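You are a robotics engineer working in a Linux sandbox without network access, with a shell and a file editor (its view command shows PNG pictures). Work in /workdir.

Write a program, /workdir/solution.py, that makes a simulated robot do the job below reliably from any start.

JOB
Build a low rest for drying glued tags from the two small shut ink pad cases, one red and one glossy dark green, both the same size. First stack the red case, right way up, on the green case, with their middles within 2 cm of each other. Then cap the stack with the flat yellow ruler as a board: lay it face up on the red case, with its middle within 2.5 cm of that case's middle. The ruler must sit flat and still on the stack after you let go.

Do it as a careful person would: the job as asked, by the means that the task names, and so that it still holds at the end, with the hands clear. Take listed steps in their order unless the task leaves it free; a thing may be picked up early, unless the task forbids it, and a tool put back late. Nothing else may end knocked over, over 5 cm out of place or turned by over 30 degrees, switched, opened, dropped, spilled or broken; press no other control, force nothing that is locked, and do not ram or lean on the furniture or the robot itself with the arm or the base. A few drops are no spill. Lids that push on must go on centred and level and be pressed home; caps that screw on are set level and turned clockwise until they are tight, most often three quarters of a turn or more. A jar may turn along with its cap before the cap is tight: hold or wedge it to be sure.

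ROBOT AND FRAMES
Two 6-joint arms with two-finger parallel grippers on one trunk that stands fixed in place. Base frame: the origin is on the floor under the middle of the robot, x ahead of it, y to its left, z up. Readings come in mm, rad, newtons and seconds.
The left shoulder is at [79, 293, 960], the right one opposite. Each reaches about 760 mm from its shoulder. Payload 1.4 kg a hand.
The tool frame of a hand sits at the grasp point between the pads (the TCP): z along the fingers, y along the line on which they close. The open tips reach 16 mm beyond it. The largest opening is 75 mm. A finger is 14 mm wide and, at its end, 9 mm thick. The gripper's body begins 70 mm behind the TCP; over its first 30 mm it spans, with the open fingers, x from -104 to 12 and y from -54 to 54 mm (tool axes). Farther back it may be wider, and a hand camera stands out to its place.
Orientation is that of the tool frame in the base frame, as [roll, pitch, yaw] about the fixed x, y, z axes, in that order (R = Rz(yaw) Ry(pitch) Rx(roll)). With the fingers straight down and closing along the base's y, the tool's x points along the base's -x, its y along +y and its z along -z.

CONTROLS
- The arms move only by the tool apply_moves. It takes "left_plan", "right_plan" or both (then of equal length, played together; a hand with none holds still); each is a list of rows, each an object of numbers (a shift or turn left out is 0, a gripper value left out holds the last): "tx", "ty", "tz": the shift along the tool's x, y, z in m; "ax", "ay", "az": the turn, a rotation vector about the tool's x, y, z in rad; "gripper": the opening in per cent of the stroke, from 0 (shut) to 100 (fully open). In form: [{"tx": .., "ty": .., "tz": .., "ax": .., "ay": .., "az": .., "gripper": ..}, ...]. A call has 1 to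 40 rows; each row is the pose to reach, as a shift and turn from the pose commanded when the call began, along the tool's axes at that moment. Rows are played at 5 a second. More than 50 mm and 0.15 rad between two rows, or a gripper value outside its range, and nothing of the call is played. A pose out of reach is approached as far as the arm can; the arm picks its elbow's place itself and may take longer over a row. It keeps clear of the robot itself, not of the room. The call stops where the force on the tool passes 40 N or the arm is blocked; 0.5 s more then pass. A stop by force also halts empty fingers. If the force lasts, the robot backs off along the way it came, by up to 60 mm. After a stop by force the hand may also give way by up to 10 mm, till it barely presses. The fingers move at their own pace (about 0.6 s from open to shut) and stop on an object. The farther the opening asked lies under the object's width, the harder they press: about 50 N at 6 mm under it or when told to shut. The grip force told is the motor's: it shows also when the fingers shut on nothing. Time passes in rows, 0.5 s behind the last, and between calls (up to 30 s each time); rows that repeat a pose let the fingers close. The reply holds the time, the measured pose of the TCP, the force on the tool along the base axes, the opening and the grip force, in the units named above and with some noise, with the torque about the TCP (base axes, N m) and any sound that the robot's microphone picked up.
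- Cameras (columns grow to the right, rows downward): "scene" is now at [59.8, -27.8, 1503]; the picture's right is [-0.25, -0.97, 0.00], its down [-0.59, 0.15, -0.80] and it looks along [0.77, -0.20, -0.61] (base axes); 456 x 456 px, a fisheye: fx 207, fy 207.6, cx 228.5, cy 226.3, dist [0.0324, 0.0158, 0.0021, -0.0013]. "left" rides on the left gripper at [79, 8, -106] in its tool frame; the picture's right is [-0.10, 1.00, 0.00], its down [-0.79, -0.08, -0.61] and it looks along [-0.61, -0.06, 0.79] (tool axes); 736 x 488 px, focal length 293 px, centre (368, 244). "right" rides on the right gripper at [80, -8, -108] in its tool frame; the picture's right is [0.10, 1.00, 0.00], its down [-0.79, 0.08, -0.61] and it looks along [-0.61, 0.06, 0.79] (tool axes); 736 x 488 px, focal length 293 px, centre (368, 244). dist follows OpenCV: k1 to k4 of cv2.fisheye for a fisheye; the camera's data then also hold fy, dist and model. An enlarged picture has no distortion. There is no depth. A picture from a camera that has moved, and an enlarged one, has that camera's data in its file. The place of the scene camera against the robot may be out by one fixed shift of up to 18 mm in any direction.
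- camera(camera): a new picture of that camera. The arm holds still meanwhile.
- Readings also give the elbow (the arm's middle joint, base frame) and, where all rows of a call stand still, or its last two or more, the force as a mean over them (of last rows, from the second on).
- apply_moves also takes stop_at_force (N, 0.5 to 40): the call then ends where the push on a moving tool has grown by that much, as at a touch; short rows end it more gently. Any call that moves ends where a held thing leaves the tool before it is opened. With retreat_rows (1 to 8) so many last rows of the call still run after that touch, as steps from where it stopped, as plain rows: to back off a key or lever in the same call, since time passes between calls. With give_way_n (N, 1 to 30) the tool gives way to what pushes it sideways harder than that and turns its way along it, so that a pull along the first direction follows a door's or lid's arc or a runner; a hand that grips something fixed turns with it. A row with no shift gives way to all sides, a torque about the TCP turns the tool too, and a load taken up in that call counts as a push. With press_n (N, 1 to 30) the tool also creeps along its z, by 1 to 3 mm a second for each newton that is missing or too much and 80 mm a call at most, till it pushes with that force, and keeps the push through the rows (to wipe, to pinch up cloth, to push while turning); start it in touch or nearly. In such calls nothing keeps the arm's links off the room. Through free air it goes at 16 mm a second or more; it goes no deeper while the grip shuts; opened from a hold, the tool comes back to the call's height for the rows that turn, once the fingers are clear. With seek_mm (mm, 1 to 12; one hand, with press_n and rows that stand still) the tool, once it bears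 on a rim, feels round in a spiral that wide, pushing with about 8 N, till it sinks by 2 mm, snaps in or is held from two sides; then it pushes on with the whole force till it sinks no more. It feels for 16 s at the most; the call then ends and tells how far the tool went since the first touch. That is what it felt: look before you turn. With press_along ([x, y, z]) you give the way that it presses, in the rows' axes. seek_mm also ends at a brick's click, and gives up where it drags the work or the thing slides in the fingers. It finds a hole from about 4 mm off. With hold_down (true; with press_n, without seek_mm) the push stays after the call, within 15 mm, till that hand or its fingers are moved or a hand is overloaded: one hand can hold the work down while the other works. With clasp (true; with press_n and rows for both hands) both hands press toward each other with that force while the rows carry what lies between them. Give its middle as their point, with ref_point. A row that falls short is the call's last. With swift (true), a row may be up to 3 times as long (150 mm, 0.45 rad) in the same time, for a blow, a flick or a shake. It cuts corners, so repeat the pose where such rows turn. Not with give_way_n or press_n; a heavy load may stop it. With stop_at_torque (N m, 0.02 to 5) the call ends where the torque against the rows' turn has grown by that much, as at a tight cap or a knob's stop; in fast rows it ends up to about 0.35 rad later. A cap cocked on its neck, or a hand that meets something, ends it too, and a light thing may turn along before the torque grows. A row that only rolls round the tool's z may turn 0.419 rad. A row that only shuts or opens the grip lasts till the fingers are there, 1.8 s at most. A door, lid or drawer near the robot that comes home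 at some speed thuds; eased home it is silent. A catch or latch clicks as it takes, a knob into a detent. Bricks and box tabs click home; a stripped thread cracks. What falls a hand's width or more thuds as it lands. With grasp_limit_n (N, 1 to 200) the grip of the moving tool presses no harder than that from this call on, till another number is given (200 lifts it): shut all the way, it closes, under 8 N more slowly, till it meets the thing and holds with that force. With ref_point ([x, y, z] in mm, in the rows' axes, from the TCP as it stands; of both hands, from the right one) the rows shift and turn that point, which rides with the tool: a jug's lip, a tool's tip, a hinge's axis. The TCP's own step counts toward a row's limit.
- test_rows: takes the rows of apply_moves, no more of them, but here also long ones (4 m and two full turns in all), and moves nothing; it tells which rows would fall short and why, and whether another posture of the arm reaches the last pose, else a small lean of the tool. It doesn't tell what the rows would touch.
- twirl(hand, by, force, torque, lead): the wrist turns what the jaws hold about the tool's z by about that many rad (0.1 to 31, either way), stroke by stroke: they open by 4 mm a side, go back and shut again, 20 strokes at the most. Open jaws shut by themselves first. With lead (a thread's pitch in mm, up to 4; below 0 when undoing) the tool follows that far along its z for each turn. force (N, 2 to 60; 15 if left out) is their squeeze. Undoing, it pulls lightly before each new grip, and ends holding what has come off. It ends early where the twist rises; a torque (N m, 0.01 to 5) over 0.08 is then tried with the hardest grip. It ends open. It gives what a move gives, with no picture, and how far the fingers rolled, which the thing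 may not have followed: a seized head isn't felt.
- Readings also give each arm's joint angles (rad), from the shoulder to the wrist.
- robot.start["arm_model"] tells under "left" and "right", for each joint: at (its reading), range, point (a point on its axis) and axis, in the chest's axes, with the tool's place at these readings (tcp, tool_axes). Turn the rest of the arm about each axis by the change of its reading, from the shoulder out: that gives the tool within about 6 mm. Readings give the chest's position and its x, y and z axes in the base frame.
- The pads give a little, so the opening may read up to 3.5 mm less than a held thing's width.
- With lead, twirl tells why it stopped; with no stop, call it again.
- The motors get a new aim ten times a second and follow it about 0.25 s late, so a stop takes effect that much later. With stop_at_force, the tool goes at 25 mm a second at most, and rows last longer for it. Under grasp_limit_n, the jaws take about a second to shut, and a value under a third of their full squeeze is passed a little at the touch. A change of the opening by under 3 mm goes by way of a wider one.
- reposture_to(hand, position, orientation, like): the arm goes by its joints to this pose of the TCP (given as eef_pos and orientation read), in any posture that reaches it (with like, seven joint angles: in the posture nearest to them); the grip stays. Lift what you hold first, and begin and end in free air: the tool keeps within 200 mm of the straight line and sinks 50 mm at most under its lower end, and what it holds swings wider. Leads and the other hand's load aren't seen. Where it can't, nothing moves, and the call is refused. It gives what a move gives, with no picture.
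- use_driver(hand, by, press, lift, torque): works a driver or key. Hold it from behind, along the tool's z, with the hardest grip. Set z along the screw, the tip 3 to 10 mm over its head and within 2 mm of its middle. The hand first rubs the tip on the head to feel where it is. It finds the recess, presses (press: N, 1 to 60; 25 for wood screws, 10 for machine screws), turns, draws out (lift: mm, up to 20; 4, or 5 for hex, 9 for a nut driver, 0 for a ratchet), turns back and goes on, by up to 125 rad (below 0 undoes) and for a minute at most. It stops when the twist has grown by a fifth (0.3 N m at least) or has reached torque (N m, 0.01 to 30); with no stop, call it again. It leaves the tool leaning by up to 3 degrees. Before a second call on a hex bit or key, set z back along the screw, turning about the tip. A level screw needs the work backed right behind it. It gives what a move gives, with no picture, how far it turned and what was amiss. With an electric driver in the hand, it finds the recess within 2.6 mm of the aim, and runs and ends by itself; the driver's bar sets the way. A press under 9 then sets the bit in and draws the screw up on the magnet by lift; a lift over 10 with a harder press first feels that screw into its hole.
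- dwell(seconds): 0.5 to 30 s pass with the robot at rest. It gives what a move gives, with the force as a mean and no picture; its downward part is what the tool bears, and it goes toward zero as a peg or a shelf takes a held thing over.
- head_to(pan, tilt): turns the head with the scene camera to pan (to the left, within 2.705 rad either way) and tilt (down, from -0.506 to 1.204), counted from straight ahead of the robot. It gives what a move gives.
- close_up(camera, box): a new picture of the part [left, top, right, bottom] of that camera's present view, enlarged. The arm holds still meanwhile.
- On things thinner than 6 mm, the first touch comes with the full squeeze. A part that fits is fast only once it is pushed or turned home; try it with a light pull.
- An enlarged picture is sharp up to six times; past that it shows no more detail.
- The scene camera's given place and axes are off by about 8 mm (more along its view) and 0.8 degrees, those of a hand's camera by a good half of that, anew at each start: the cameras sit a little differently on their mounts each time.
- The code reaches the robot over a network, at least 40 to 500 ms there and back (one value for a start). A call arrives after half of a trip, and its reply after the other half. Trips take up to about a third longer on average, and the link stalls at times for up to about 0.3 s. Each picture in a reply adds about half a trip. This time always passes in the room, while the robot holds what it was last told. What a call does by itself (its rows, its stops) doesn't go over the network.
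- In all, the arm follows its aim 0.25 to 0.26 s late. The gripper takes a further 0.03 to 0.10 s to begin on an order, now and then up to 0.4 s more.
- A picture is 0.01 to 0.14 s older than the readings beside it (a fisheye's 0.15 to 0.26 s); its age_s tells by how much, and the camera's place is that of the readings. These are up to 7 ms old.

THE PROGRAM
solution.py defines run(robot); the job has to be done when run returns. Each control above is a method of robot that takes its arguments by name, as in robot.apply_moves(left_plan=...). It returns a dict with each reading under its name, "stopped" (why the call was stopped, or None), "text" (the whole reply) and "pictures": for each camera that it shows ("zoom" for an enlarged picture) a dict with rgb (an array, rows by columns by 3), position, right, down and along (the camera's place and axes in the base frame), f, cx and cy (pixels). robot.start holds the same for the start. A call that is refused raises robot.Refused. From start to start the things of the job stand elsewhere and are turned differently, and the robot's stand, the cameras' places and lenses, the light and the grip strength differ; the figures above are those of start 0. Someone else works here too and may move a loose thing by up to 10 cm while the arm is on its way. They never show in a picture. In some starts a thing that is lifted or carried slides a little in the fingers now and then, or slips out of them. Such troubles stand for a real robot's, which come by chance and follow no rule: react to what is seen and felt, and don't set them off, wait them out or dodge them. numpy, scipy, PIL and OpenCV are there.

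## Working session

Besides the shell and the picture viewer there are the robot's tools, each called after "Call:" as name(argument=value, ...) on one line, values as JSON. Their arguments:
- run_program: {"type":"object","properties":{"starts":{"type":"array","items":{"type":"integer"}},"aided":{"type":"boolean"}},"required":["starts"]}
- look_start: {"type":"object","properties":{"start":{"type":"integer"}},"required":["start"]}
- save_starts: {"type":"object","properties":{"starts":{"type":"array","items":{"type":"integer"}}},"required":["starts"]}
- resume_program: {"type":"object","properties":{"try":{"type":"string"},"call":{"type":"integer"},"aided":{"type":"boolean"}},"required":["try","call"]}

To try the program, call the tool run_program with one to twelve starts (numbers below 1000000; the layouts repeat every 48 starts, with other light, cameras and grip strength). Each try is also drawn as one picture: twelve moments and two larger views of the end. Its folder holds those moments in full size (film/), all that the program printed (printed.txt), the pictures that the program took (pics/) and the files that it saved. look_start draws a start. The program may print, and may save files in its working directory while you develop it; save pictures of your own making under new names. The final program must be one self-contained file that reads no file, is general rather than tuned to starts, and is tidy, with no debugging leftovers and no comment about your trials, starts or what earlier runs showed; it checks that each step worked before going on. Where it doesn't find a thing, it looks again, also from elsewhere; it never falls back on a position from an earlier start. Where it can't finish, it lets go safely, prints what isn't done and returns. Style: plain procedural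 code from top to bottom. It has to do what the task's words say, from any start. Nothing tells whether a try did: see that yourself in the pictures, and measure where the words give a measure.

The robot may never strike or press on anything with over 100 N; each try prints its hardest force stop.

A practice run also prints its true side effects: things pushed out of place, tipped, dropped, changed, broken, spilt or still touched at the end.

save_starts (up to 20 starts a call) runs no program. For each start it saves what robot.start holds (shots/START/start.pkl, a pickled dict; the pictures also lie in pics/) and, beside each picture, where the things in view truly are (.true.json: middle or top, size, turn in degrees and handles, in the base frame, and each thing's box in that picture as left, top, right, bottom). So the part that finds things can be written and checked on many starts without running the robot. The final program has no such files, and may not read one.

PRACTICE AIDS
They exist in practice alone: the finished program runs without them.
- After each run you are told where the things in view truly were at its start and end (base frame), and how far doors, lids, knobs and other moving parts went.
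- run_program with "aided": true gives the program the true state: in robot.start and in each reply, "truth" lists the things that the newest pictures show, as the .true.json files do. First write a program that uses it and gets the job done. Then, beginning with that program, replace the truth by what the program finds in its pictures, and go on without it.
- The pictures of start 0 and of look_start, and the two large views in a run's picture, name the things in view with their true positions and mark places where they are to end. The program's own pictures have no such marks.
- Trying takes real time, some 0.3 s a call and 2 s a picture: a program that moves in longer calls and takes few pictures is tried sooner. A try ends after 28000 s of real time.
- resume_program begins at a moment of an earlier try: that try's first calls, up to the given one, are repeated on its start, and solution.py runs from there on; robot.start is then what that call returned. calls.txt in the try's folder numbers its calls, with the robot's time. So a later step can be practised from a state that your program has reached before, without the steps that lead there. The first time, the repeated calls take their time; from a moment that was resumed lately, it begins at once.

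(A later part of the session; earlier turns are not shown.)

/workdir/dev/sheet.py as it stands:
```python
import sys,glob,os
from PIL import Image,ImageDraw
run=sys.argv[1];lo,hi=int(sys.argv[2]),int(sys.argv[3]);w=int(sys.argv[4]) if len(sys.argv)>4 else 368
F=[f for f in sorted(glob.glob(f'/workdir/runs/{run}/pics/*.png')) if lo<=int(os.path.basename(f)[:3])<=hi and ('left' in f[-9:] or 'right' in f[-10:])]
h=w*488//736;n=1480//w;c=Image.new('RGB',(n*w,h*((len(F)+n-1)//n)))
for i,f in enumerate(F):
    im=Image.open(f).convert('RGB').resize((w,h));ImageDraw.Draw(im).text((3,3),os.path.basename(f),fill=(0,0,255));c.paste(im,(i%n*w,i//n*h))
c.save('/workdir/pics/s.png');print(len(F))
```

View /workdir/pics/e.png

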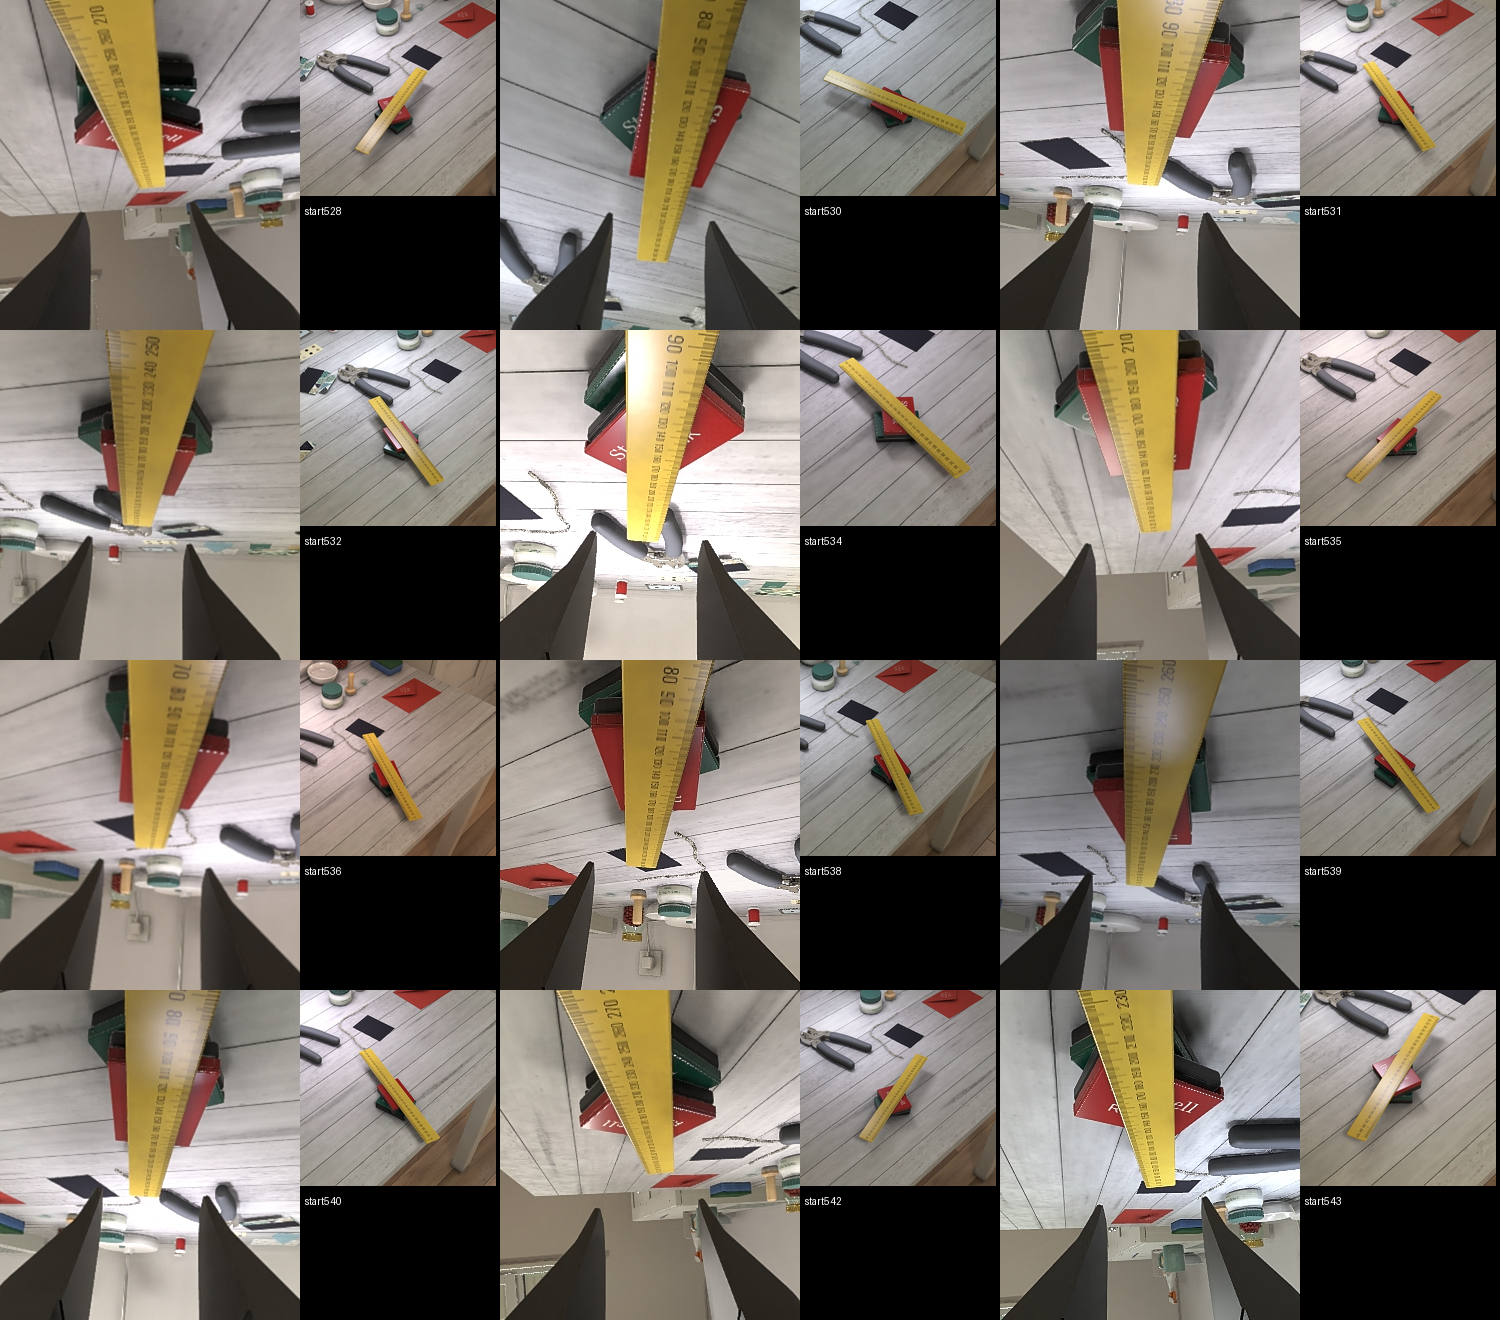

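Call:
run_program(starts=[544,546,547,548,550,551,552,554,555,556,558,559])

```text
start 544: the program ran to its end; ended at 275 s after 224 calls; force stops 1, the hardest at 40 N; side effects: none; picture: runs/037_start544/film.png
truly, at the start (base frame, mm): ink pad middle [555.0, -77.0, 768.0], turned 25.0 degrees; ink pad middle [759.0, -141.0, 768.0], turned -128.0 degrees; ruler middle [382.0, 105.0, 761.0], turned -127.0 degrees; red ink pad lid middle [556.0, -79.0, 778.0], turned to -0.0 degrees (shut 0.0, open 150.0); card scrap middle [410.0, 361.0, 760.0], turned -31.0 degrees; black card strip middle [529.0, 282.0, 760.0]; patterned paper strip middle [601.0, 245.0, 761.0]; gift tag middle [301.0, 470.0, 760.0], turned 53.0 degrees; green ink pad lid middle [757.0, -139.0, 778.0], turned to -0.0 degrees (shut 0.0, open 150.0); white chenille tie middle [628.0, 383.0, 763.0]; gift tag middle [240.0, 523.0, 760.0], turned 40.0 degrees
truly, at the end (base frame, mm): ink pad middle [764.0, -141.0, 788.0], turned 13.0 degrees; ink pad middle [759.0, -141.0, 768.0], turned -128.0 degrees; ruler middle [770.0, -144.0, 801.0], turned -168.0 degrees; gift tag middle [240.0, 523.0, 760.0], turned 40.0 degrees; gift tag middle [191.0, 587.0, 760.0], turned 57.0 degrees; journal card middle [322.0, 612.0, 760.0], turned -40.0 degrees; gift tag middle [301.0, 470.0, 760.0], turned 53.0 degrees; journal card middle [247.0, 672.0, 760.0], turned -52.0 degrees; journal card middle [385.0, 541.0, 760.0], turned -49.0 degrees; rubber stamp middle [414.0, 682.0, 773.0], turned -50.0 degrees; rubber stamp middle [467.0, 629.0, 773.0], turned -41.0 degrees; corner rounder lever middle [517.0, 510.0, 809.0], turned to -0.0 degrees (shut 0.0, open 16.0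); card scrap middle [410.0, 361.0, 760.0], turned -31.0 degrees; pencil middle [364.0, 810.0, 764.0], turned 47.0 degrees; corner rounder middle [506.0, 499.0, 783.0], turned -45.0 degrees; pencil middle [332.0, 827.0, 764.0], turned 43.0 degrees
truly, parts that move: red ink pad lid turns from 0 (shut) to 150 (open) degrees: -0 at the start, -0 to 17.9 on the way, -0 at the end; green ink pad lid turns from 0 (shut) to 150 (open) degrees: -0 at the start, -0 to -0 on the way, -0 at the end; corner rounder lever turns from 0 (shut) to 16 (open) degrees: -0 at the start, -0 to -0 on the way, -0 at the end; embosser lever turns from 0 (shut) to 28 (open) degrees: -0 at the start, -0 to -0 on the way, -0 at the end; corner rounder punch slides from 0 (shut) to 7 (open) mm: -0 at the start, -0 to -0 on the way, -0 at the end; punch pliers handle turns from 0 (shut) to 19 (open) degrees: -0 at the start, -0 to -0 on the way, -0 at the end
The red case doesn't sit well in the fingers; laying it down for a new grip.
Lost hold of the ruler.
Lost hold of the ruler.
The red case lies on the green one, and the ruler on top.

start 546: the program ran to its end; ended at 198 s after 163 calls; force stops 0; side effects: none; picture: runs/037_start546/film.png
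truly, at the start (base frame, mm): ink pad middle [397.0, -86.0, 768.0], turned 138.0 degrees; ink pad middle [532.0, -148.0, 768.0], turned 50.0 degrees; ruler middle [351.0, 110.0, 761.0], turned -145.0 degrees; red ink pad lid middle [398.0, -84.0, 778.0], turned to -0.0 degrees (shut 0.0, open 150.0); green ink pad lid middle [533.0, -150.0, 778.0], turned to -0.0 degrees (shut 0.0, open 150.0); card scrap middle [375.0, 325.0, 760.0], turned -31.0 degrees; black card strip middle [493.0, 246.0, 760.0]; patterned paper strip middle [566.0, 210.0, 761.0]; gift tag middle [265.0, 435.0, 760.0], turned 53.0 degrees
truly, at the end (base frame, mm): ink pad middle [537.0, -155.0, 788.0], turned 138.0 degrees; ink pad middle [532.0, -148.0, 768.0], turned 50.0 degrees; ruler middle [533.0, -154.0, 801.0], turned -144.0 degrees; journal card middle [286.0, 576.0, 760.0], turned -40.0 degrees; journal card middle [212.0, 636.0, 760.0], turned -52.0 degrees; gift tag middle [156.0, 552.0, 760.0], turned 57.0 degrees; gift tag middle [205.0, 488.0, 760.0], turned 40.0 degrees; journal card middle [350.0, 506.0, 760.0], turned -49.0 degrees; gift tag middle [265.0, 435.0, 760.0], turned 53.0 degrees; rubber stamp middle [378.0, 647.0, 773.0], turned -50.0 degrees; rubber stamp middle [431.0, 594.0, 773.0], turned -41.0 degrees; pencil middle [329.0, 774.0, 764.0], turned 47.0 degrees; corner rounder lever middle [481.0, 474.0, 809.0], turned to -0.0 degrees (shut 0.0, open 16.0); pencil middle [297.0, 792.0, 764.0], turned 43.0 degrees; corner rounder middle [470.0, 463.0, 783.0], turned -45.0 degrees; card scrap middle [375.0, 325.0, 760.0], turned -31.0 degrees
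truly, parts that move: red ink pad lid turns from 0 (shut) to 150 (open) degrees: -0 at the start, -0 to 31.8 on the way, -0 at the end; green ink pad lid turns from 0 (shut) to 150 (open) degrees: -0 at the start, -0 to -0 on the way, -0 at the end; corner rounder lever turns from 0 (shut) to 16 (open) degrees: -0 at the start, -0 to -0 on the way, -0 at the end; upper embosser die slides from 0 (shut) to 8 (open) mm: -0 at the start, -0 to -0 on the way, -0 at the end; corner rounder punch slides from 0 (shut) to 7 (open) mm: -0 at the start, -0 to -0 on the way, -0 at the end
The red case doesn't sit well in the fingers; laying it down for a new grip.
The red case lies on the green one, and the ruler on top.

start 547: the program ran to its end; ended at 143 s after 115 calls; force stops 0; side effects: none; picture: runs/037_start547/film.png
truly, at the start (base frame, mm): ink pad middle [302.0, 36.0, 768.0], turned -117.0 degrees; ink pad middle [591.0, -25.0, 768.0], turned -151.0 degrees; ruler middle [368.0, 177.0, 761.0], turned -62.0 degrees; black card strip middle [458.0, 282.0, 760.0]; card scrap middle [339.0, 361.0, 760.0], turned -31.0 degrees; patterned paper strip middle [531.0, 245.0, 761.0]; red ink pad lid middle [300.0, 37.0, 778.0], turned to -0.0 degrees (shut 0.0, open 150.0); white chenille tie middle [557.0, 383.0, 763.0]; white chenille tie middle [584.0, 393.0, 777.0]; corner rounder lever middle [446.0, 510.0, 809.0], turned to -0.0 degrees (shut 0.0, open 16.0); finished flipbook cover middle [597.0, 394.0, 772.0], turned to -0.0 degrees (shut 0.0, open 160.0); finished flipbook middle [606.0, 388.0, 768.0], turned -45.0 degrees; corner rounder middle [435.0, 499.0, 783.0], turned -45.0 degrees; corner rounder punch middle [452.0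, 516.0, 791.0], slid to -0.0 (shut 0.0, open 7.0); finished flipbook flap middle [624.0, 382.0, 770.0], turned to -0.0 degrees (shut -8.0, open 150.0); white chenille tie middle [642.0, 405.0, 771.0]
truly, at the end (base frame, mm): ink pad middle [595.0, -26.0, 788.0], turned -146.0 degrees; ink pad middle [591.0, -25.0, 768.0], turned -151.0 degrees; ruler middle [599.0, -29.0, 801.0], turned -45.0 degrees; journal card middle [251.0, 612.0, 760.0], turned -40.0 degrees; gift tag middle [169.0, 523.0, 760.0], turned 40.0 degrees; journal card middle [314.0, 541.0, 760.0], turned -49.0 degrees; gift tag middle [230.0, 470.0, 760.0], turned 53.0 degrees; journal card middle [177.0, 672.0, 760.0], turned -52.0 degrees; rubber stamp middle [343.0, 682.0, 773.0], turned -50.0 degrees; rubber stamp middle [396.0, 629.0, 773.0], turned -41.0 degrees; corner rounder lever middle [446.0, 510.0, 809.0], turned to -0.0 degrees (shut 0.0, open 16.0); corner rounder middle [435.0, 499.0, 783.0], turned -45.0 degrees; card scrap middle [339.0, 361.0, 760.0], turned -31.0 degrees; pencil middle [293.0, 810.0, 764.0], turned 47.0 degrees; embosser lever middle [577.0, 641.0, 834.0], turned to -0.0 degrees (shut 0.0, open 28.0); paper tape roll middle [477.0, 831.0, 767.0], turned -45.0 degrees
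truly, parts that move: red ink pad lid turns from 0 (shut) to 150 (open) degrees: -0 at the start, -0 to -0 on the way, -0 at the end; corner rounder lever turns from 0 (shut) to 16 (open) degrees: -0 at the start, -0 to -0 on the way, -0 at the end; finished flipbook cover turns from 0 (shut) to 160 (open) degrees: -0 at the start, -0 to -0 on the way, -0 at the end; corner rounder punch slides from 0 (shut) to 7 (open) mm: -0 at the start, -0 to -0 on the way, -0 at the end; finished flipbook flap turns from -8 (shut) to 150 (open) degrees: -0 at the start, -0 to -0 on the way, -0 at the end; green ink pad lid turns from 0 (shut) to 150 (open) degrees: -0 at the start, -0 to -0 on the way, -0 at the end; embosser lever turns from 0 (shut) to 28 (open) degrees: -0 at the start, -0 to -0 on the way, -0 at the end; upper embosser die slides from 0 (shut) to 8 (open) mm: -0 at the start, -0 to -0 on the way, -0 at the end
The red case lies on the green one, and the ruler on top.

start 548: the program ran to its end; ended at 173 s after 115 calls; force stops 0; side effects: none; picture: runs/037_start548/film.png
truly, at the start (base frame, mm): ink pad middle [382.0, -31.0, 768.0], turned 179.0 degrees; ink pad middle [629.0, -177.0, 768.0], turned -9.0 degrees; ruler middle [471.0, 106.0, 761.0], turned 122.0 degrees; red ink pad lid middle [382.0, -29.0, 778.0], turned to -0.0 degrees (shut 0.0, open 150.0); card scrap middle [375.0, 325.0, 760.0], turned -31.0 degrees; black card strip middle [493.0, 246.0, 760.0]; green ink pad lid middle [629.0, -179.0, 778.0], turned to -0.0 degrees (shut 0.0, open 150.0); patterned paper strip middle [566.0, 210.0, 761.0]; gift tag middle [265.0, 435.0, 760.0], turned 53.0 degrees; white chenille tie middle [593.0, 348.0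, 763.0]; corner rounder lever middle [481.0, 474.0, 809.0], turned to -0.0 degrees (shut 0.0, open 16.0); white chenille tie middle [619.0, 358.0, 777.0]; corner rounder middle [470.0, 463.0, 783.0], turned -45.0 degrees; journal card middle [350.0, 506.0, 760.0], turned -49.0 degrees; finished flipbook cover middle [633.0, 358.0, 772.0], turned to -0.0 degrees (shut 0.0, open 160.0)
truly, at the end (base frame, mm): ink pad middle [633.0, -177.0, 788.0], turned -179.0 degrees; ink pad middle [630.0, -177.0, 768.0], turned -9.0 degrees; ruler middle [633.0, -180.0, 801.0], turned 142.0 degrees; journal card middle [286.0, 576.0, 760.0], turned -40.0 degrees; gift tag middle [205.0, 488.0, 760.0], turned 40.0 degrees; gift tag middle [156.0, 552.0, 760.0], turned 57.0 degrees; journal card middle [212.0, 636.0, 760.0], turned -52.0 degrees; gift tag middle [265.0, 435.0, 760.0], turned 53.0 degrees; journal card middle [350.0, 506.0, 760.0], turned -49.0 degrees; rubber stamp middle [378.0, 647.0, 773.0], turned -50.0 degrees; rubber stamp middle [431.0, 594.0, 773.0], turned -41.0 degrees; corner rounder lever middle [481.0, 474.0, 809.0], turned to -0.0 degrees (shut 0.0, open 16.0); pencil middle [329.0, 774.0, 764.0], turned 47.0 degrees; pencil middle [297.0, 792.0, 764.0], turned 43.0 degrees; corner rounder middle [470.0, 463.0, 783.0], turned -45.0 degrees; card scrap middle [375.0, 325.0, 760.0], turned -31.0 degrees
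truly, parts that move: red ink pad lid turns from 0 (shut) to 150 (open) degrees: -0 at the start, -0 to -0 on the way, -0 at the end; green ink pad lid turns from 0 (shut) to 150 (open) degrees: -0 at the start, -0 to -0 on the way, -0 at the end; corner rounder lever turns from 0 (shut) to 16 (open) degrees: -0 at the start, -0 to -0 on the way, -0 at the end; finished flipbook cover turns from 0 (shut) to 160 (open) degrees: -0 at the start, -0 to -0 on the way, -0 at the end; embosser lever turns from 0 (shut) to 28 (open) degrees: -0 at the start, -0 to -0 on the way, -0 at the end; punch pliers handle turns from 0 (shut) to 19 (open) degrees: -0 at the start, -0 to -0 on the way, -0 at the end; finished flipbook flap turns from -8 (shut) to 150 (open) degrees: -0 at the start, -0 to -0 on the way, -0 at the end; closure flap turns from 0 (shut) to 178 (open) degrees: 163 at the start, 163 to 163 on the way, 163 at the end
The red case lies on the green one, and the ruler on top.

start 550: the program ran to its end; ended at 214 s after 145 calls; force stops 0; side effects: none; picture: runs/037_start550/film.png
truly, at the start (base frame, mm): ink pad middle [499.0, -113.0, 768.0], turned 170.0 degrees; ink pad middle [697.0, -173.0, 768.0], turned 35.0 degrees; ruler middle [363.0, 166.0, 761.0], turned -154.0 degrees; red ink pad lid middle [500.0, -111.0, 778.0], turned to -0.0 degrees (shut 0.0, open 150.0); black card strip middle [529.0, 282.0, 760.0]; card scrap middle [410.0, 361.0, 760.0], turned -31.0 degrees; patterned paper strip middle [601.0, 245.0, 761.0]; green ink pad lid middle [698.0, -174.0, 778.0], turned to -0.0 degrees (shut 0.0, open 150.0); gift tag middle [301.0, 470.0, 760.0], turned 53.0 degrees
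truly, at the end (base frame, mm): ink pad middle [700.0, -175.0, 788.0], turned -174.0 degrees; ink pad middle [697.0, -173.0, 768.0], turned 35.0 degrees; ruler middle [702.0, -175.0, 801.0], turned -159.0 degrees; gift tag middle [191.0, 587.0, 760.0], turned 57.0 degrees; gift tag middle [240.0, 523.0, 760.0], turned 40.0 degrees; journal card middle [322.0, 612.0, 760.0], turned -40.0 degrees; journal card middle [247.0, 672.0, 760.0], turned -52.0 degrees; gift tag middle [301.0, 470.0, 760.0], turned 53.0 degrees; journal card middle [385.0, 541.0, 760.0], turned -49.0 degrees; rubber stamp middle [414.0, 682.0, 773.0], turned -50.0 degrees; rubber stamp middle [467.0, 629.0, 773.0], turned -41.0 degrees; corner rounder lever middle [517.0, 510.0, 809.0], turned to -0.0 degrees (shut 0.0, open 16.0); pencil middle [364.0, 810.0, 764.0], turned 47.0 degrees; pencil middle [332.0, 827.0, 764.0], turned 43.0 degrees; card scrap middle [410.0, 361.0, 760.0], turned -31.0 degrees; corner rounder middle [506.0, 499.0, 783.0], turned -45.0 degrees
truly, parts that move: red ink pad lid turns from 0 (shut) to 150 (open) degrees: -0 at the start, -0 to -0 on the way, -0 at the end; green ink pad lid turns from 0 (shut) to 150 (open) degrees: -0 at the start, -0 to -0 on the way, -0 at the end; corner rounder lever turns from 0 (shut) to 16 (open) degrees: -0 at the start, -0 to -0 on the way, -0 at the end; punch pliers handle turns from 0 (shut) to 19 (open) degrees: -0 at the start, -0 to -0 on the way, -0 at the end; corner rounder punch slides from 0 (shut) to 7 (open) mm: -0 at the start, -0 to -0 on the way, -0 at the end
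Lost hold of the red case.
The red case lies on the green one, and the ruler on top.

start 551: the program ran to its end; ended at 184 s after 113 calls; force stops 0; side effects: none; picture: runs/037_start551/film.png
truly, at the start (base frame, mm): ink pad middle [476.0, 1.0, 768.0], turned 144.0 degrees; ink pad middle [655.0, -138.0, 768.0], turned 74.0 degrees; ruler middle [424.0, 132.0, 761.0], turned 62.0 degrees; red ink pad lid middle [477.0, 2.0, 778.0], turned to -0.0 degrees (shut 0.0, open 150.0); card scrap middle [481.0, 361.0, 760.0], turned -31.0 degrees; black card strip middle [599.0, 282.0, 760.0]; gift tag middle [371.0, 470.0, 760.0], turned 53.0 degrees; patterned paper strip middle [672.0, 245.0, 761.0]; gift tag middle [311.0, 523.0, 760.0], turned 40.0 degrees; journal card middle [456.0, 541.0, 760.0], turned -49.0 degrees; corner rounder lever middle [587.0, 510.0, 809.0], turned to -0.0 degrees (shut 0.0, open 16.0); corner rounder middle [576.0, 499.0, 783.0], turned -45.0 degrees; corner rounder punch middle [594.0, 516.0, 791.0], slid to -0.0 (shut 0.0, open 7.0)
truly, at the end (base frame, mm): ink pad middle [659.0, -140.0, 788.0], turned -170.0 degrees; ink pad middle [656.0, -141.0, 768.0], turned 75.0 degrees; ruler middle [658.0, -139.0, 801.0], turned 26.0 degrees; gift tag middle [262.0, 587.0, 760.0], turned 57.0 degrees; gift tag middle [311.0, 523.0, 760.0], turned 40.0 degrees; journal card middle [318.0, 672.0, 760.0], turned -52.0 degrees; journal card middle [392.0, 612.0, 760.0], turned -40.0 degrees; gift tag middle [371.0, 470.0, 760.0], turned 53.0 degrees; journal card middle [456.0, 541.0, 760.0], turned -49.0 degrees; rubber stamp middle [484.0, 682.0, 773.0], turned -50.0 degrees; rubber stamp middle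 [537.0, 629.0, 773.0], turned -41.0 degrees; pencil middle [435.0, 810.0, 764.0], turned 47.0 degrees; card scrap middle [481.0, 361.0, 760.0], turned -31.0 degrees; corner rounder lever middle [587.0, 510.0, 809.0], turned to -0.0 degrees (shut 0.0, open 16.0); corner rounder middle [576.0, 499.0, 783.0], turned -45.0 degrees
truly, parts that move: red ink pad lid turns from 0 (shut) to 150 (open) degrees: -0 at the start, -0 to -0 on the way, -0 at the end; corner rounder lever turns from 0 (shut) to 16 (open) degrees: -0 at the start, -0 to -0 on the way, -0 at the end; corner rounder punch slides from 0 (shut) to 7 (open) mm: -0 at the start, -0 to -0 on the way, -0 at the end; green ink pad lid turns from 0 (shut) to 150 (open) degrees: -0 at the start, -0 to -0 on the way, -0 at the end; punch pliers handle turns from 0 (shut) to 19 (open) degrees: -0 at the start, -0 to -0 on the way, -0 at the end
The red case lies on the green one, and the ruler on top.

start 552: the program ran to its end; ended at 168 s after 148 calls; force stops 0; side effects: none; picture: runs/037_start552/film.png
truly, at the start (base frame, mm): ink pad middle [548.0, -33.0, 768.0], turned 11.0 degrees; ink pad middle [670.0, 49.0, 768.0], turned -62.0 degrees; ruler middle [412.0, 125.0, 761.0], turned 59.0 degrees; red ink pad lid middle [548.0, -35.0, 778.0], turned to -0.0 degrees (shut 0.0, open 150.0); card scrap middle [445.0, 396.0, 760.0], turned -31.0 degrees; black card strip middle [564.0, 317.0, 760.0]; gift tag middle [336.0, 506.0, 760.0], turned 53.0 degrees; patterned paper strip middle [637.0, 280.0, 761.0]; green ink pad lid middle [668.0, 48.0, 778.0], turned to -0.0 degrees (shut 0.0, open 150.0); journal card middle [421.0, 576.0, 760.0], turned -49.0 degrees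; corner rounder lever middle [552.0, 545.0, 809.0], turned to -0.0 degrees (shut 0.0, open 16.0); white chenille tie middle [663.0, 418.0, 763.0]; corner rounder middle [541.0, 534.0, 783.0], turned -45.0 degrees; white chenille tie middle [690.0, 428.0, 777.0]
truly, at the end (base frame, mm): ink pad middle [674.0, 47.0, 788.0], turned -25.0 degrees; ink pad middle [670.0, 49.0, 768.0], turned -62.0 degrees; ruler middle [675.0, 51.0, 801.0], turned -16.0 degrees; gift tag middle [276.0, 559.0, 760.0], turned 40.0 degrees; gift tag middle [226.0, 622.0, 760.0], turned 57.0 degrees; gift tag middle [336.0, 506.0, 760.0], turned 53.0 degrees; journal card middle [283.0, 707.0, 760.0], turned -52.0 degrees; journal card middle [357.0, 647.0, 760.0], turned -40.0 degrees; journal card middle [421.0, 576.0, 760.0], turned -49.0 degrees; rubber stamp middle [449.0, 718.0, 773.0], turned -50.0 degrees; card scrap middle [445.0, 396.0, 760.0], turned -31.0 degrees; rubber stamp middle [502.0, 665.0, 773.0], turned -41.0 degrees; corner rounder lever middle [552.0, 545.0, 809.0], turned to -0.0 degrees (shut 0.0, open 16.0); corner rounder middle [541.0, 534.0, 783.0], turned -45.0 degrees; pencil middle [368.0, 863.0, 764.0], turned 43.0 degrees
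truly, parts that move: red ink pad lid turns from 0 (shut) to 150 (open) degrees: -0 at the start, -0 to -0 on the way, -0 at the end; green ink pad lid turns from 0 (shut) to 150 (open) degrees: -0 at the start, -0 to -0 on the way, -0 at the end; corner rounder lever turns from 0 (shut) to 16 (open) degrees: -0 at the start, -0 to -0 on the way, -0 at the end; punch pliers handle turns from 0 (shut) to 19 (open) degrees: -0 at the start, -0 to -0 on the way, -0 at the end; closure flap turns from 0 (shut) to 178 (open) degrees: 163 at the start, 163 to 163 on the way, 163 at the end; finished flipbook flap turns from -8 (shut) to 150 (open) degrees: -0 at the start, -0 to -0 on the way, -0 at the end; black flipbook cover turns from 0 (shut) to 178 (open) degrees: -0 at the start, -0 to -0 on the way, -0 at the end; finished flipbook cover turns from 0 (shut) to 160 (open) degrees: -0 at the start, -0 to -0 on the way, -0 at the end
Lost hold of the red case.
The red case lies on the green one, and the ruler on top.

start 554: the program ran to its end; ended at 184 s after 144 calls; force stops 0; side effects: none; picture: runs/037_start554/film.png
truly, at the start (base frame, mm): ink pad middle [431.0, 25.0, 768.0], turned -117.0 degrees; ink pad middle [651.0, -114.0, 768.0], turned 100.0 degrees; ruler middle [421.0, 134.0, 761.0], turned 48.0 degrees; red ink pad lid middle [429.0, 26.0, 778.0], turned to -0.0 degrees (shut 0.0, open 150.0); card scrap middle [445.0, 396.0, 760.0], turned -31.0 degrees; black card strip middle [564.0, 317.0, 760.0]; green ink pad lid middle [653.0, -113.0, 778.0], turned to -0.0 degrees (shut 0.0, open 150.0); patterned paper strip middle [637.0, 281.0, 761.0]; gift tag middle [336.0, 506.0, 760.0], turned 53.0 degrees
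truly, at the end (base frame, mm): ink pad middle [654.0, -113.0, 788.0], turned -151.0 degrees; ink pad middle [651.0, -114.0, 768.0], turned 100.0 degrees; ruler middle [654.0, -111.0, 801.0], turned 25.0 degrees; gift tag middle [276.0, 559.0, 760.0], turned 40.0 degrees; gift tag middle [226.0, 622.0, 760.0], turned 57.0 degrees; gift tag middle [336.0, 506.0, 760.0], turned 53.0 degrees; journal card middle [357.0, 647.0, 760.0], turned -40.0 degrees; journal card middle [283.0, 707.0, 760.0], turned -52.0 degrees; journal card middle [420.0, 576.0, 760.0], turned -49.0 degrees; rubber stamp middle [449.0, 718.0, 773.0], turned -50.0 degrees; card scrap middle [445.0, 396.0, 760.0], turned -31.0 degrees; rubber stamp middle [502.0, 665.0, 773.0], turned -41.0 degrees; corner rounder lever middle [552.0, 545.0, 809.0], turned to -0.0 degrees (shut 0.0, open 16.0); corner rounder middle [541.0, 534.0, 783.0], turned -45.0 degrees; pencil middle [399.0, 845.0, 764.0], turned 47.0 degrees; pencil middle [367.0, 863.0, 764.0], turned 43.0 degrees
truly, parts that move: red ink pad lid turns from 0 (shut) to 150 (open) degrees: -0 at the start, -0 to -0 on the way, -0 at the end; green ink pad lid turns from 0 (shut) to 150 (open) degrees: -0 at the start, -0 to -0 on the way, -0 at the end; corner rounder lever turns from 0 (shut) to 16 (open) degrees: -0 at the start, -0 to -0 on the way, -0 at the end; corner rounder punch slides from 0 (shut) to 7 (open) mm: -0 at the start, -0 to -0 on the way, -0 at the end; punch pliers handle turns from 0 (shut) to 19 (open) degrees: -0 at the start, -0 to -0 on the way, -0 at the end
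Lost hold of the ruler.
The red case lies on the green one, and the ruler on top.

start 555: the program ran to its end; ended at 137 s after 112 calls; force stops 0; side effects: none; picture: runs/037_start555/film.png
truly, at the start (base frame, mm): ink pad middle [453.0, 52.0, 768.0], turned -2.0 degrees; ink pad middle [587.0, -105.0, 768.0], turned 20.0 degrees; ruler middle [383.0, 131.0, 761.0], turned -131.0 degrees; red ink pad lid middle [453.0, 50.0, 778.0], turned to -0.0 degrees (shut 0.0, open 150.0); black card strip middle [493.0, 317.0, 760.0]; card scrap middle [375.0, 396.0, 760.0], turned -31.0 degrees; patterned paper strip middle [566.0, 280.0, 761.0]; green ink pad lid middle [588.0, -107.0, 778.0], turned to -0.0 degrees (shut 0.0, open 150.0); white chenille tie middle [593.0, 418.0, 763.0]; white chenille tie middle [619.0, 428.0, 777.0]; finished flipbook cover middle [633.0, 429.0, 772.0], turned to -0.0 degrees (shut 0.0, open 160.0); corner rounder lever middle [481.0, 545.0, 809.0], turned to -0.0 degrees (shut 0.0, open 16.0); finished flipbook middle [642.0, 423.0, 768.0], turned -45.0 degrees; finished flipbook flap middle [659.0, 417.0, 770.0], turned to -0.0 degrees (shut -8.0, open 150.0); corner rounder middle [470.0, 534.0, 783.0], turned -45.0 degrees
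truly, at the end (base frame, mm): ink pad middle [591.0, -104.0, 788.0], turned 1.0 degrees; ink pad middle [587.0, -105.0, 768.0], turned 21.0 degrees; ruler middle [591.0, -105.0, 801.0], turned -133.0 degrees; gift tag middle [205.0, 559.0, 760.0], turned 40.0 degrees; gift tag middle [265.0, 506.0, 760.0], turned 53.0 degrees; journal card middle [286.0, 647.0, 760.0], turned -40.0 degrees; journal card middle [350.0, 576.0, 760.0], turned -49.0 degrees; journal card middle [212.0, 707.0, 760.0], turned -52.0 degrees; rubber stamp middle [378.0, 718.0, 773.0], turned -50.0 degrees; corner rounder lever middle [481.0, 545.0, 809.0], turned to -0.0 degrees (shut 0.0, open 16.0); rubber stamp middle [431.0, 665.0, 773.0], turned -41.0 degrees; card scrap middle [375.0, 396.0, 760.0], turned -31.0 degrees; corner rounder middle [470.0, 534.0, 783.0], turned -45.0 degrees; pencil middle [329.0, 845.0, 764.0], turned 47.0 degrees; pencil middle [297.0, 863.0, 764.0], turned 43.0 degrees; embosser lever middle [613.0, 677.0, 834.0], turned to -0.0 degrees (shut 0.0, open 28.0)
truly, parts that move: red ink pad lid turns from 0 (shut) to 150 (open) degrees: -0 at the start, -0 to -0 on the way, -0 at the end; green ink pad lid turns from 0 (shut) to 150 (open) degrees: -0 at the start, -0 to -0 on the way, -0 at the end; finished flipbook cover turns from 0 (shut) to 160 (open) degrees: -0 at the start, -0 to -0 on the way, -0 at the end; corner rounder lever turns from 0 (shut) to 16 (open) degrees: -0 at the start, -0 to -0 on the way, -0 at the end; finished flipbook flap turns from -8 (shut) to 150 (open) degrees: -0 at the start, -0 to -0 on the way, -0 at the end; punch pliers handle turns from 0 (shut) to 19 (open) degrees: -0 at the start, -0 to -0 on the way, -0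 at the end; embosser lever turns from 0 (shut) to 28 (open) degrees: -0 at the start, -0 to -0 on the way, -0 at the end; corner rounder punch slides from 0 (shut) to 7 (open) mm: -0 at the start, -0 to -0 on the way, -0 at the end
The red case lies on the green one, and the ruler on top.

start 556: the program ran to its end; ended at 197 s after 126 calls; force stops 0; side effects: none; picture: runs/037_start556/film.png
truly, at the start (base frame, mm): ink pad middle [427.0, -74.0, 768.0], turned -75.0 degrees; ink pad middle [650.0, -87.0, 768.0], turned 65.0 degrees; ruler middle [353.0, 142.0, 761.0], turned 171.0 degrees; black card strip middle [493.0, 246.0, 760.0]; card scrap middle [375.0, 325.0, 760.0], turned -31.0 degrees; patterned paper strip middle [566.0, 210.0, 761.0]; red ink pad lid middle [425.0, -74.0, 778.0], turned to -0.0 degrees (shut 0.0, open 150.0); white chenille tie middle [593.0, 348.0, 763.0]; gift tag middle [265.0, 435.0, 760.0], turned 53.0 degrees; white chenille tie middle [619.0, 358.0, 777.0]; corner rounder lever middle [481.0, 474.0, 809.0], turned to -0.0 degrees (shut 0.0, open 16.0); finished flipbook cover middle [633.0, 358.0, 772.0], turned to -0.0 degrees (shut 0.0, open 160.0); corner rounder middle [470.0, 463.0, 783.0], turned -45.0 degrees; finished flipbook middle [642.0, 352.0, 768.0], turned -45.0 degrees; green ink pad lid middle [652.0, -88.0, 778.0], turned to -0.0 degrees (shut 0.0, open 150.0)
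truly, at the end (base frame, mm): ink pad middle [653.0, -88.0, 788.0], turned -156.0 degrees; ink pad middle [650.0, -87.0, 768.0], turned 65.0 degrees; ruler middle [655.0, -89.0, 801.0], turned -165.0 degrees; journal card middle [286.0, 576.0, 760.0], turned -40.0 degrees; journal card middle [212.0, 636.0, 760.0], turned -52.0 degrees; gift tag middle [156.0, 552.0, 760.0], turned 57.0 degrees; gift tag middle [205.0, 488.0, 760.0], turned 40.0 degrees; journal card middle [350.0, 506.0, 760.0], turned -49.0 degrees; gift tag middle [265.0, 435.0, 760.0], turned 53.0 degrees; rubber stamp middle [378.0, 647.0, 773.0], turned -50.0 degrees; rubber stamp middle [431.0, 594.0, 773.0], turned -41.0 degrees; pencil middle [329.0, 774.0, 764.0], turned 47.0 degrees; pencil middle [297.0, 792.0, 764.0], turned 43.0 degrees; corner rounder lever middle [481.0, 474.0, 809.0], turned to -0.0 degrees (shut 0.0, open 16.0); corner rounder middle [470.0, 463.0, 783.0], turned -45.0 degrees; card scrap middle [375.0, 325.0, 760.0], turned -31.0 degrees
truly, parts that move: red ink pad lid turns from 0 (shut) to 150 (open) degrees: -0 at the start, -0 to -0 on the way, -0 at the end; corner rounder lever turns from 0 (shut) to 16 (open) degrees: -0 at the start, -0 to -0 on the way, -0 at the end; finished flipbook cover turns from 0 (shut) to 160 (open) degrees: -0 at the start, -0 to -0 on the way, -0 at the end; green ink pad lid turns from 0 (shut) to 150 (open) degrees: -0 at the start, -0 to -0 on the way, -0 at the end; punch pliers handle turns from 0 (shut) to 19 (open) degrees: -0 at the start, -0 to -0 on the way, -0 at the end; closure flap turns from 0 (shut) to 178 (open) degrees: 163 at the start, 163 to 163 on the way, 163 at the end
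The red case lies on the green one, and the ruler on top.

start 558: the program ran to its end; ended at 144 s after 115 calls; force stops 0; side effects: none; picture: runs/037_start558/film.png
truly, at the start (base frame, mm): ink pad middle [474.0, 117.0, 768.0], turned 7.0 degrees; ink pad middle [741.0, -83.0, 768.0], turned -107.0 degrees; ruler middle [523.0, 170.0, 761.0], turned -45.0 degrees; gift tag middle [336.0, 506.0, 760.0], turned 53.0 degrees; gift tag middle [276.0, 559.0, 760.0], turned 40.0 degrees; journal card middle [421.0, 576.0, 760.0], turned -49.0 degrees; journal card middle [357.0, 647.0, 760.0], turned -40.0 degrees; gift tag middle [226.0, 622.0, 760.0], turned 57.0 degrees; journal card middle [283.0, 707.0, 760.0], turned -52.0 degrees; card scrap middle [445.0, 396.0, 760.0], turned -31.0 degrees; corner rounder lever middle [552.0, 545.0, 809.0], turned to -0.0 degrees (shut 0.0, open 16.0); rubber stamp middle [449.0, 718.0, 773.0], turned -50.0 degrees; corner rounder middle [541.0, 534.0, 783.0], turned -45.0 degrees; pencil middle [400.0, 845.0, 764.0], turned 47.0 degrees; pencil middle [368.0, 863.0, 764.0], turned 43.0 degrees; red ink pad lid middle [475.0, 115.0, 778.0], turned to -0.0 degrees (shut 0.0, open 150.0)
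truly, at the end (base frame, mm): ink pad middle [733.0, -85.0, 788.0], turned 18.0 degrees; ink pad middle [741.0, -83.0, 768.0], turned -107.0 degrees; ruler middle [735.0, -86.0, 801.0], turned -31.0 degrees; gift tag middle [276.0, 559.0, 760.0], turned 40.0 degrees; gift tag middle [226.0, 622.0, 760.0], turned 57.0 degrees; gift tag middle [336.0, 506.0, 760.0], turned 53.0 degrees; journal card middle [357.0, 647.0, 760.0], turned -40.0 degrees; journal card middle [283.0, 707.0, 760.0], turned -52.0 degrees; journal card middle [421.0, 576.0, 760.0], turned -49.0 degrees; rubber stamp middle [449.0, 718.0, 773.0], turned -50.0 degrees; card scrap middle [445.0, 396.0, 760.0], turned -31.0 degrees; rubber stamp middle [502.0, 665.0, 773.0], turned -41.0 degrees; corner rounder lever middle [552.0, 545.0, 809.0], turned to -0.0 degrees (shut 0.0, open 16.0); corner rounder middle [541.0, 534.0, 783.0], turned -45.0 degrees; pencil middle [400.0, 845.0, 764.0], turned 47.0 degrees; pencil middle [368.0, 863.0, 764.0], turned 43.0 degrees
truly, parts that move: corner rounder lever turns from 0 (shut) to 16 (open) degrees: -0 at the start, -0 to -0 on the way, -0 at the end; red ink pad lid turns from 0 (shut) to 150 (open) degrees: -0 at the start, -0 to -0 on the way, -0 at the end; green ink pad lid turns from 0 (shut) to 150 (open) degrees: -0 at the start, -0 to -0 on the way, -0 at the end; punch pliers handle turns from 0 (shut) to 19 (open) degrees: -0 at the start, -0 to -0 on the way, -0 at the end; finished flipbook cover turns from 0 (shut) to 160 (open) degrees: -0 at the start, -0 to -0 on the way, -0 at the end; finished flipbook flap turns from -8 (shut) to 150 (open) degrees: -0 at the start, -0 to -0 on the way, -0 at the end; brown flipbook page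 turns from 0 (shut) to 125 (open) degrees: -0 at the start, -0 to -0 on the way, -0 at the end; white flipbook page turns from 0 (shut) to 125 (open) degrees: -0 at the start, -0 to -0 on the way, -0 at the end
The red case lies on the green one, and the ruler on top.

start 559: the program ran to its end; ended at 229 s after 189 calls; force stops 0; side effects: none; picture: runs/037_start559/film.png
truly, at the start (base frame, mm): ink pad middle [435.0, -105.0, 768.0], turned -144.0 degrees; ink pad middle [634.0, -112.0, 768.0], turned 162.0 degrees; ruler middle [342.0, 147.0, 761.0], turned 63.0 degrees; red ink pad lid middle [434.0, -104.0, 778.0], turned to -0.0 degrees (shut 0.0, open 150.0); card scrap middle [375.0, 325.0, 760.0], turned -31.0 degrees; black card strip middle [493.0, 246.0, 760.0]; patterned paper strip middle [566.0, 210.0, 761.0]; gift tag middle [265.0, 435.0, 760.0], turned 53.0 degrees; green ink pad lid middle [634.0, -110.0, 778.0], turned to -0.0 degrees (shut 0.0, open 150.0); white chenille tie middle [593.0, 348.0, 763.0]; corner rounder lever middle [481.0, 474.0, 809.0], turned to -0.0 degrees (shut 0.0, open 16.0); white chenille tie middle [619.0, 358.0, 777.0]; corner rounder middle [470.0, 463.0, 783.0], turned -45.0 degrees; journal card middle [350.0, 506.0, 760.0], turned -49.0 degrees; finished flipbook cover middle [633.0, 358.0, 772.0], turned to -0.0 degrees (shut 0.0, open 160.0)
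truly, at the end (base frame, mm): ink pad middle [637.0, -110.0, 788.0], turned -144.0 degrees; ink pad middle [634.0, -112.0, 768.0], turned 162.0 degrees; ruler middle [641.0, -110.0, 801.0], turned 38.0 degrees; journal card middle [286.0, 576.0, 760.0], turned -40.0 degrees; journal card middle [212.0, 636.0, 760.0], turned -52.0 degrees; gift tag middle [156.0, 552.0, 760.0], turned 57.0 degrees; gift tag middle [205.0, 488.0, 760.0], turned 40.0 degrees; journal card middle [350.0, 506.0, 760.0], turned -49.0 degrees; gift tag middle [265.0, 435.0, 760.0], turned 53.0 degrees; rubber stamp middle [378.0, 647.0, 773.0], turned -50.0 degrees; rubber stamp middle [431.0, 594.0, 773.0], turned -41.0 degrees; corner rounder lever middle [481.0, 474.0, 809.0], turned to -0.0 degrees (shut 0.0, open 16.0); pencil middle [329.0, 774.0, 764.0], turned 47.0 degrees; pencil middle [297.0, 792.0, 764.0], turned 43.0 degrees; corner rounder middle [470.0, 463.0, 783.0], turned -45.0 degrees; card scrap middle [375.0, 325.0, 760.0], turned -31.0 degrees
truly, parts that move: red ink pad lid turns from 0 (shut) to 150 (open) degrees: -0 at the start, -0 to -0 on the way, -0 at the end; green ink pad lid turns from 0 (shut) to 150 (open) degrees: -0 at the start, -0 to -0 on the way, -0 at the end; corner rounder lever turns from 0 (shut) to 16 (open) degrees: -0 at the start, -0 to -0 on the way, -0 at the end; finished flipbook cover turns from 0 (shut) to 160 (open) degrees: -0 at the start, -0 to -0 on the way, -0 at the end; embosser lever turns from 0 (shut) to 28 (open) degrees: -0 at the start, -0 to -0 on the way, -0 at the end; upper embosser die slides from 0 (shut) to 8 (open) mm: -0 at the start, -0 to -0 on the way, -0 at the end; punch pliers handle turns from 0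 (shut) to 19 (open) degrees: -0 at the start, -0 to -0 on the way, -0 at the end; corner rounder punch slides from 0 (shut) to 7 (open) mm: -0 at the start, -0 to -0 on the way, -0 at the end
Lost hold of the ruler.
The red case lies on the green one, and the ruler on top.
```

```bash
cd /workdir; grep -v "apply_moves$\|camera$\|close_up$\|head_to$" runs/037_start544/calls.txt | head; ls runs/037_start544/pics | grep png | sed 's/.png//' | tr '\n' ' '; echo; awk '$4!="apply_moves"{printf "%s:%s ",$1,substr($4,1,3)}' runs/037_start544/calls.txt; python dev/sheet.py 037_start544 0 999 246
```

```text
000_left 000_right 000_scene 005_scene 006_zoom 007_zoom 008_zoom 009_zoom 010_zoom 013_right 015_right 018_right 028_right 031_right 036_right 039_right 048_right 056_right 061_scene 062_zoom 063_zoom 064_zoom 065_zoom 068_right 070_right 082_right 084_right 090_right 093_right 095_right 108_right 116_right 120_scene 121_zoom 122_zoom 123_zoom 124_zoom 128_right 130_right 141_right 142_zoom 145_right 160_scene 161_zoom 162_zoom 163_zoom 164_zoom 167_right 170_right 182_right 183_zoom 185_right 196_scene 197_zoom 198_zoom 199_zoom 200_zoom 203_right 205_right 217_right 218_zoom 221_right 226_right 228_right 230_right 231_zoom 242_right 250_right 253_scene 254_zoom 255_zoom 
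3:hea 4:cam 5:clo 6:clo 7:clo 8:clo 9:clo 11:cam 13:cam 15:cam 24:cam 26:cam 31:cam 33:cam 41:cam 48:cam 50:hea 51:cam 52:clo 53:clo 54:clo 55:clo 57:cam 59:cam 69:cam 71:cam 76:cam 78:cam 80:cam 91:cam 98:cam 100:hea 101:cam 102:clo 103:clo 104:clo 105:clo 108:cam 110:cam 120:cam 121:clo 123:cam 135:hea 136:cam 137:clo 138:clo 139:clo 140:clo 143:cam 145:cam 156:cam 157:clo 159:cam 168:hea 169:cam 170:clo 171:clo 172:clo 173:clo 176:cam 178:cam 189:cam 190:clo 192:cam 197:cam 199:cam 201:cam 202:clo 212:cam 219:cam 221:hea 222:cam 223:clo 224:clo 37
```

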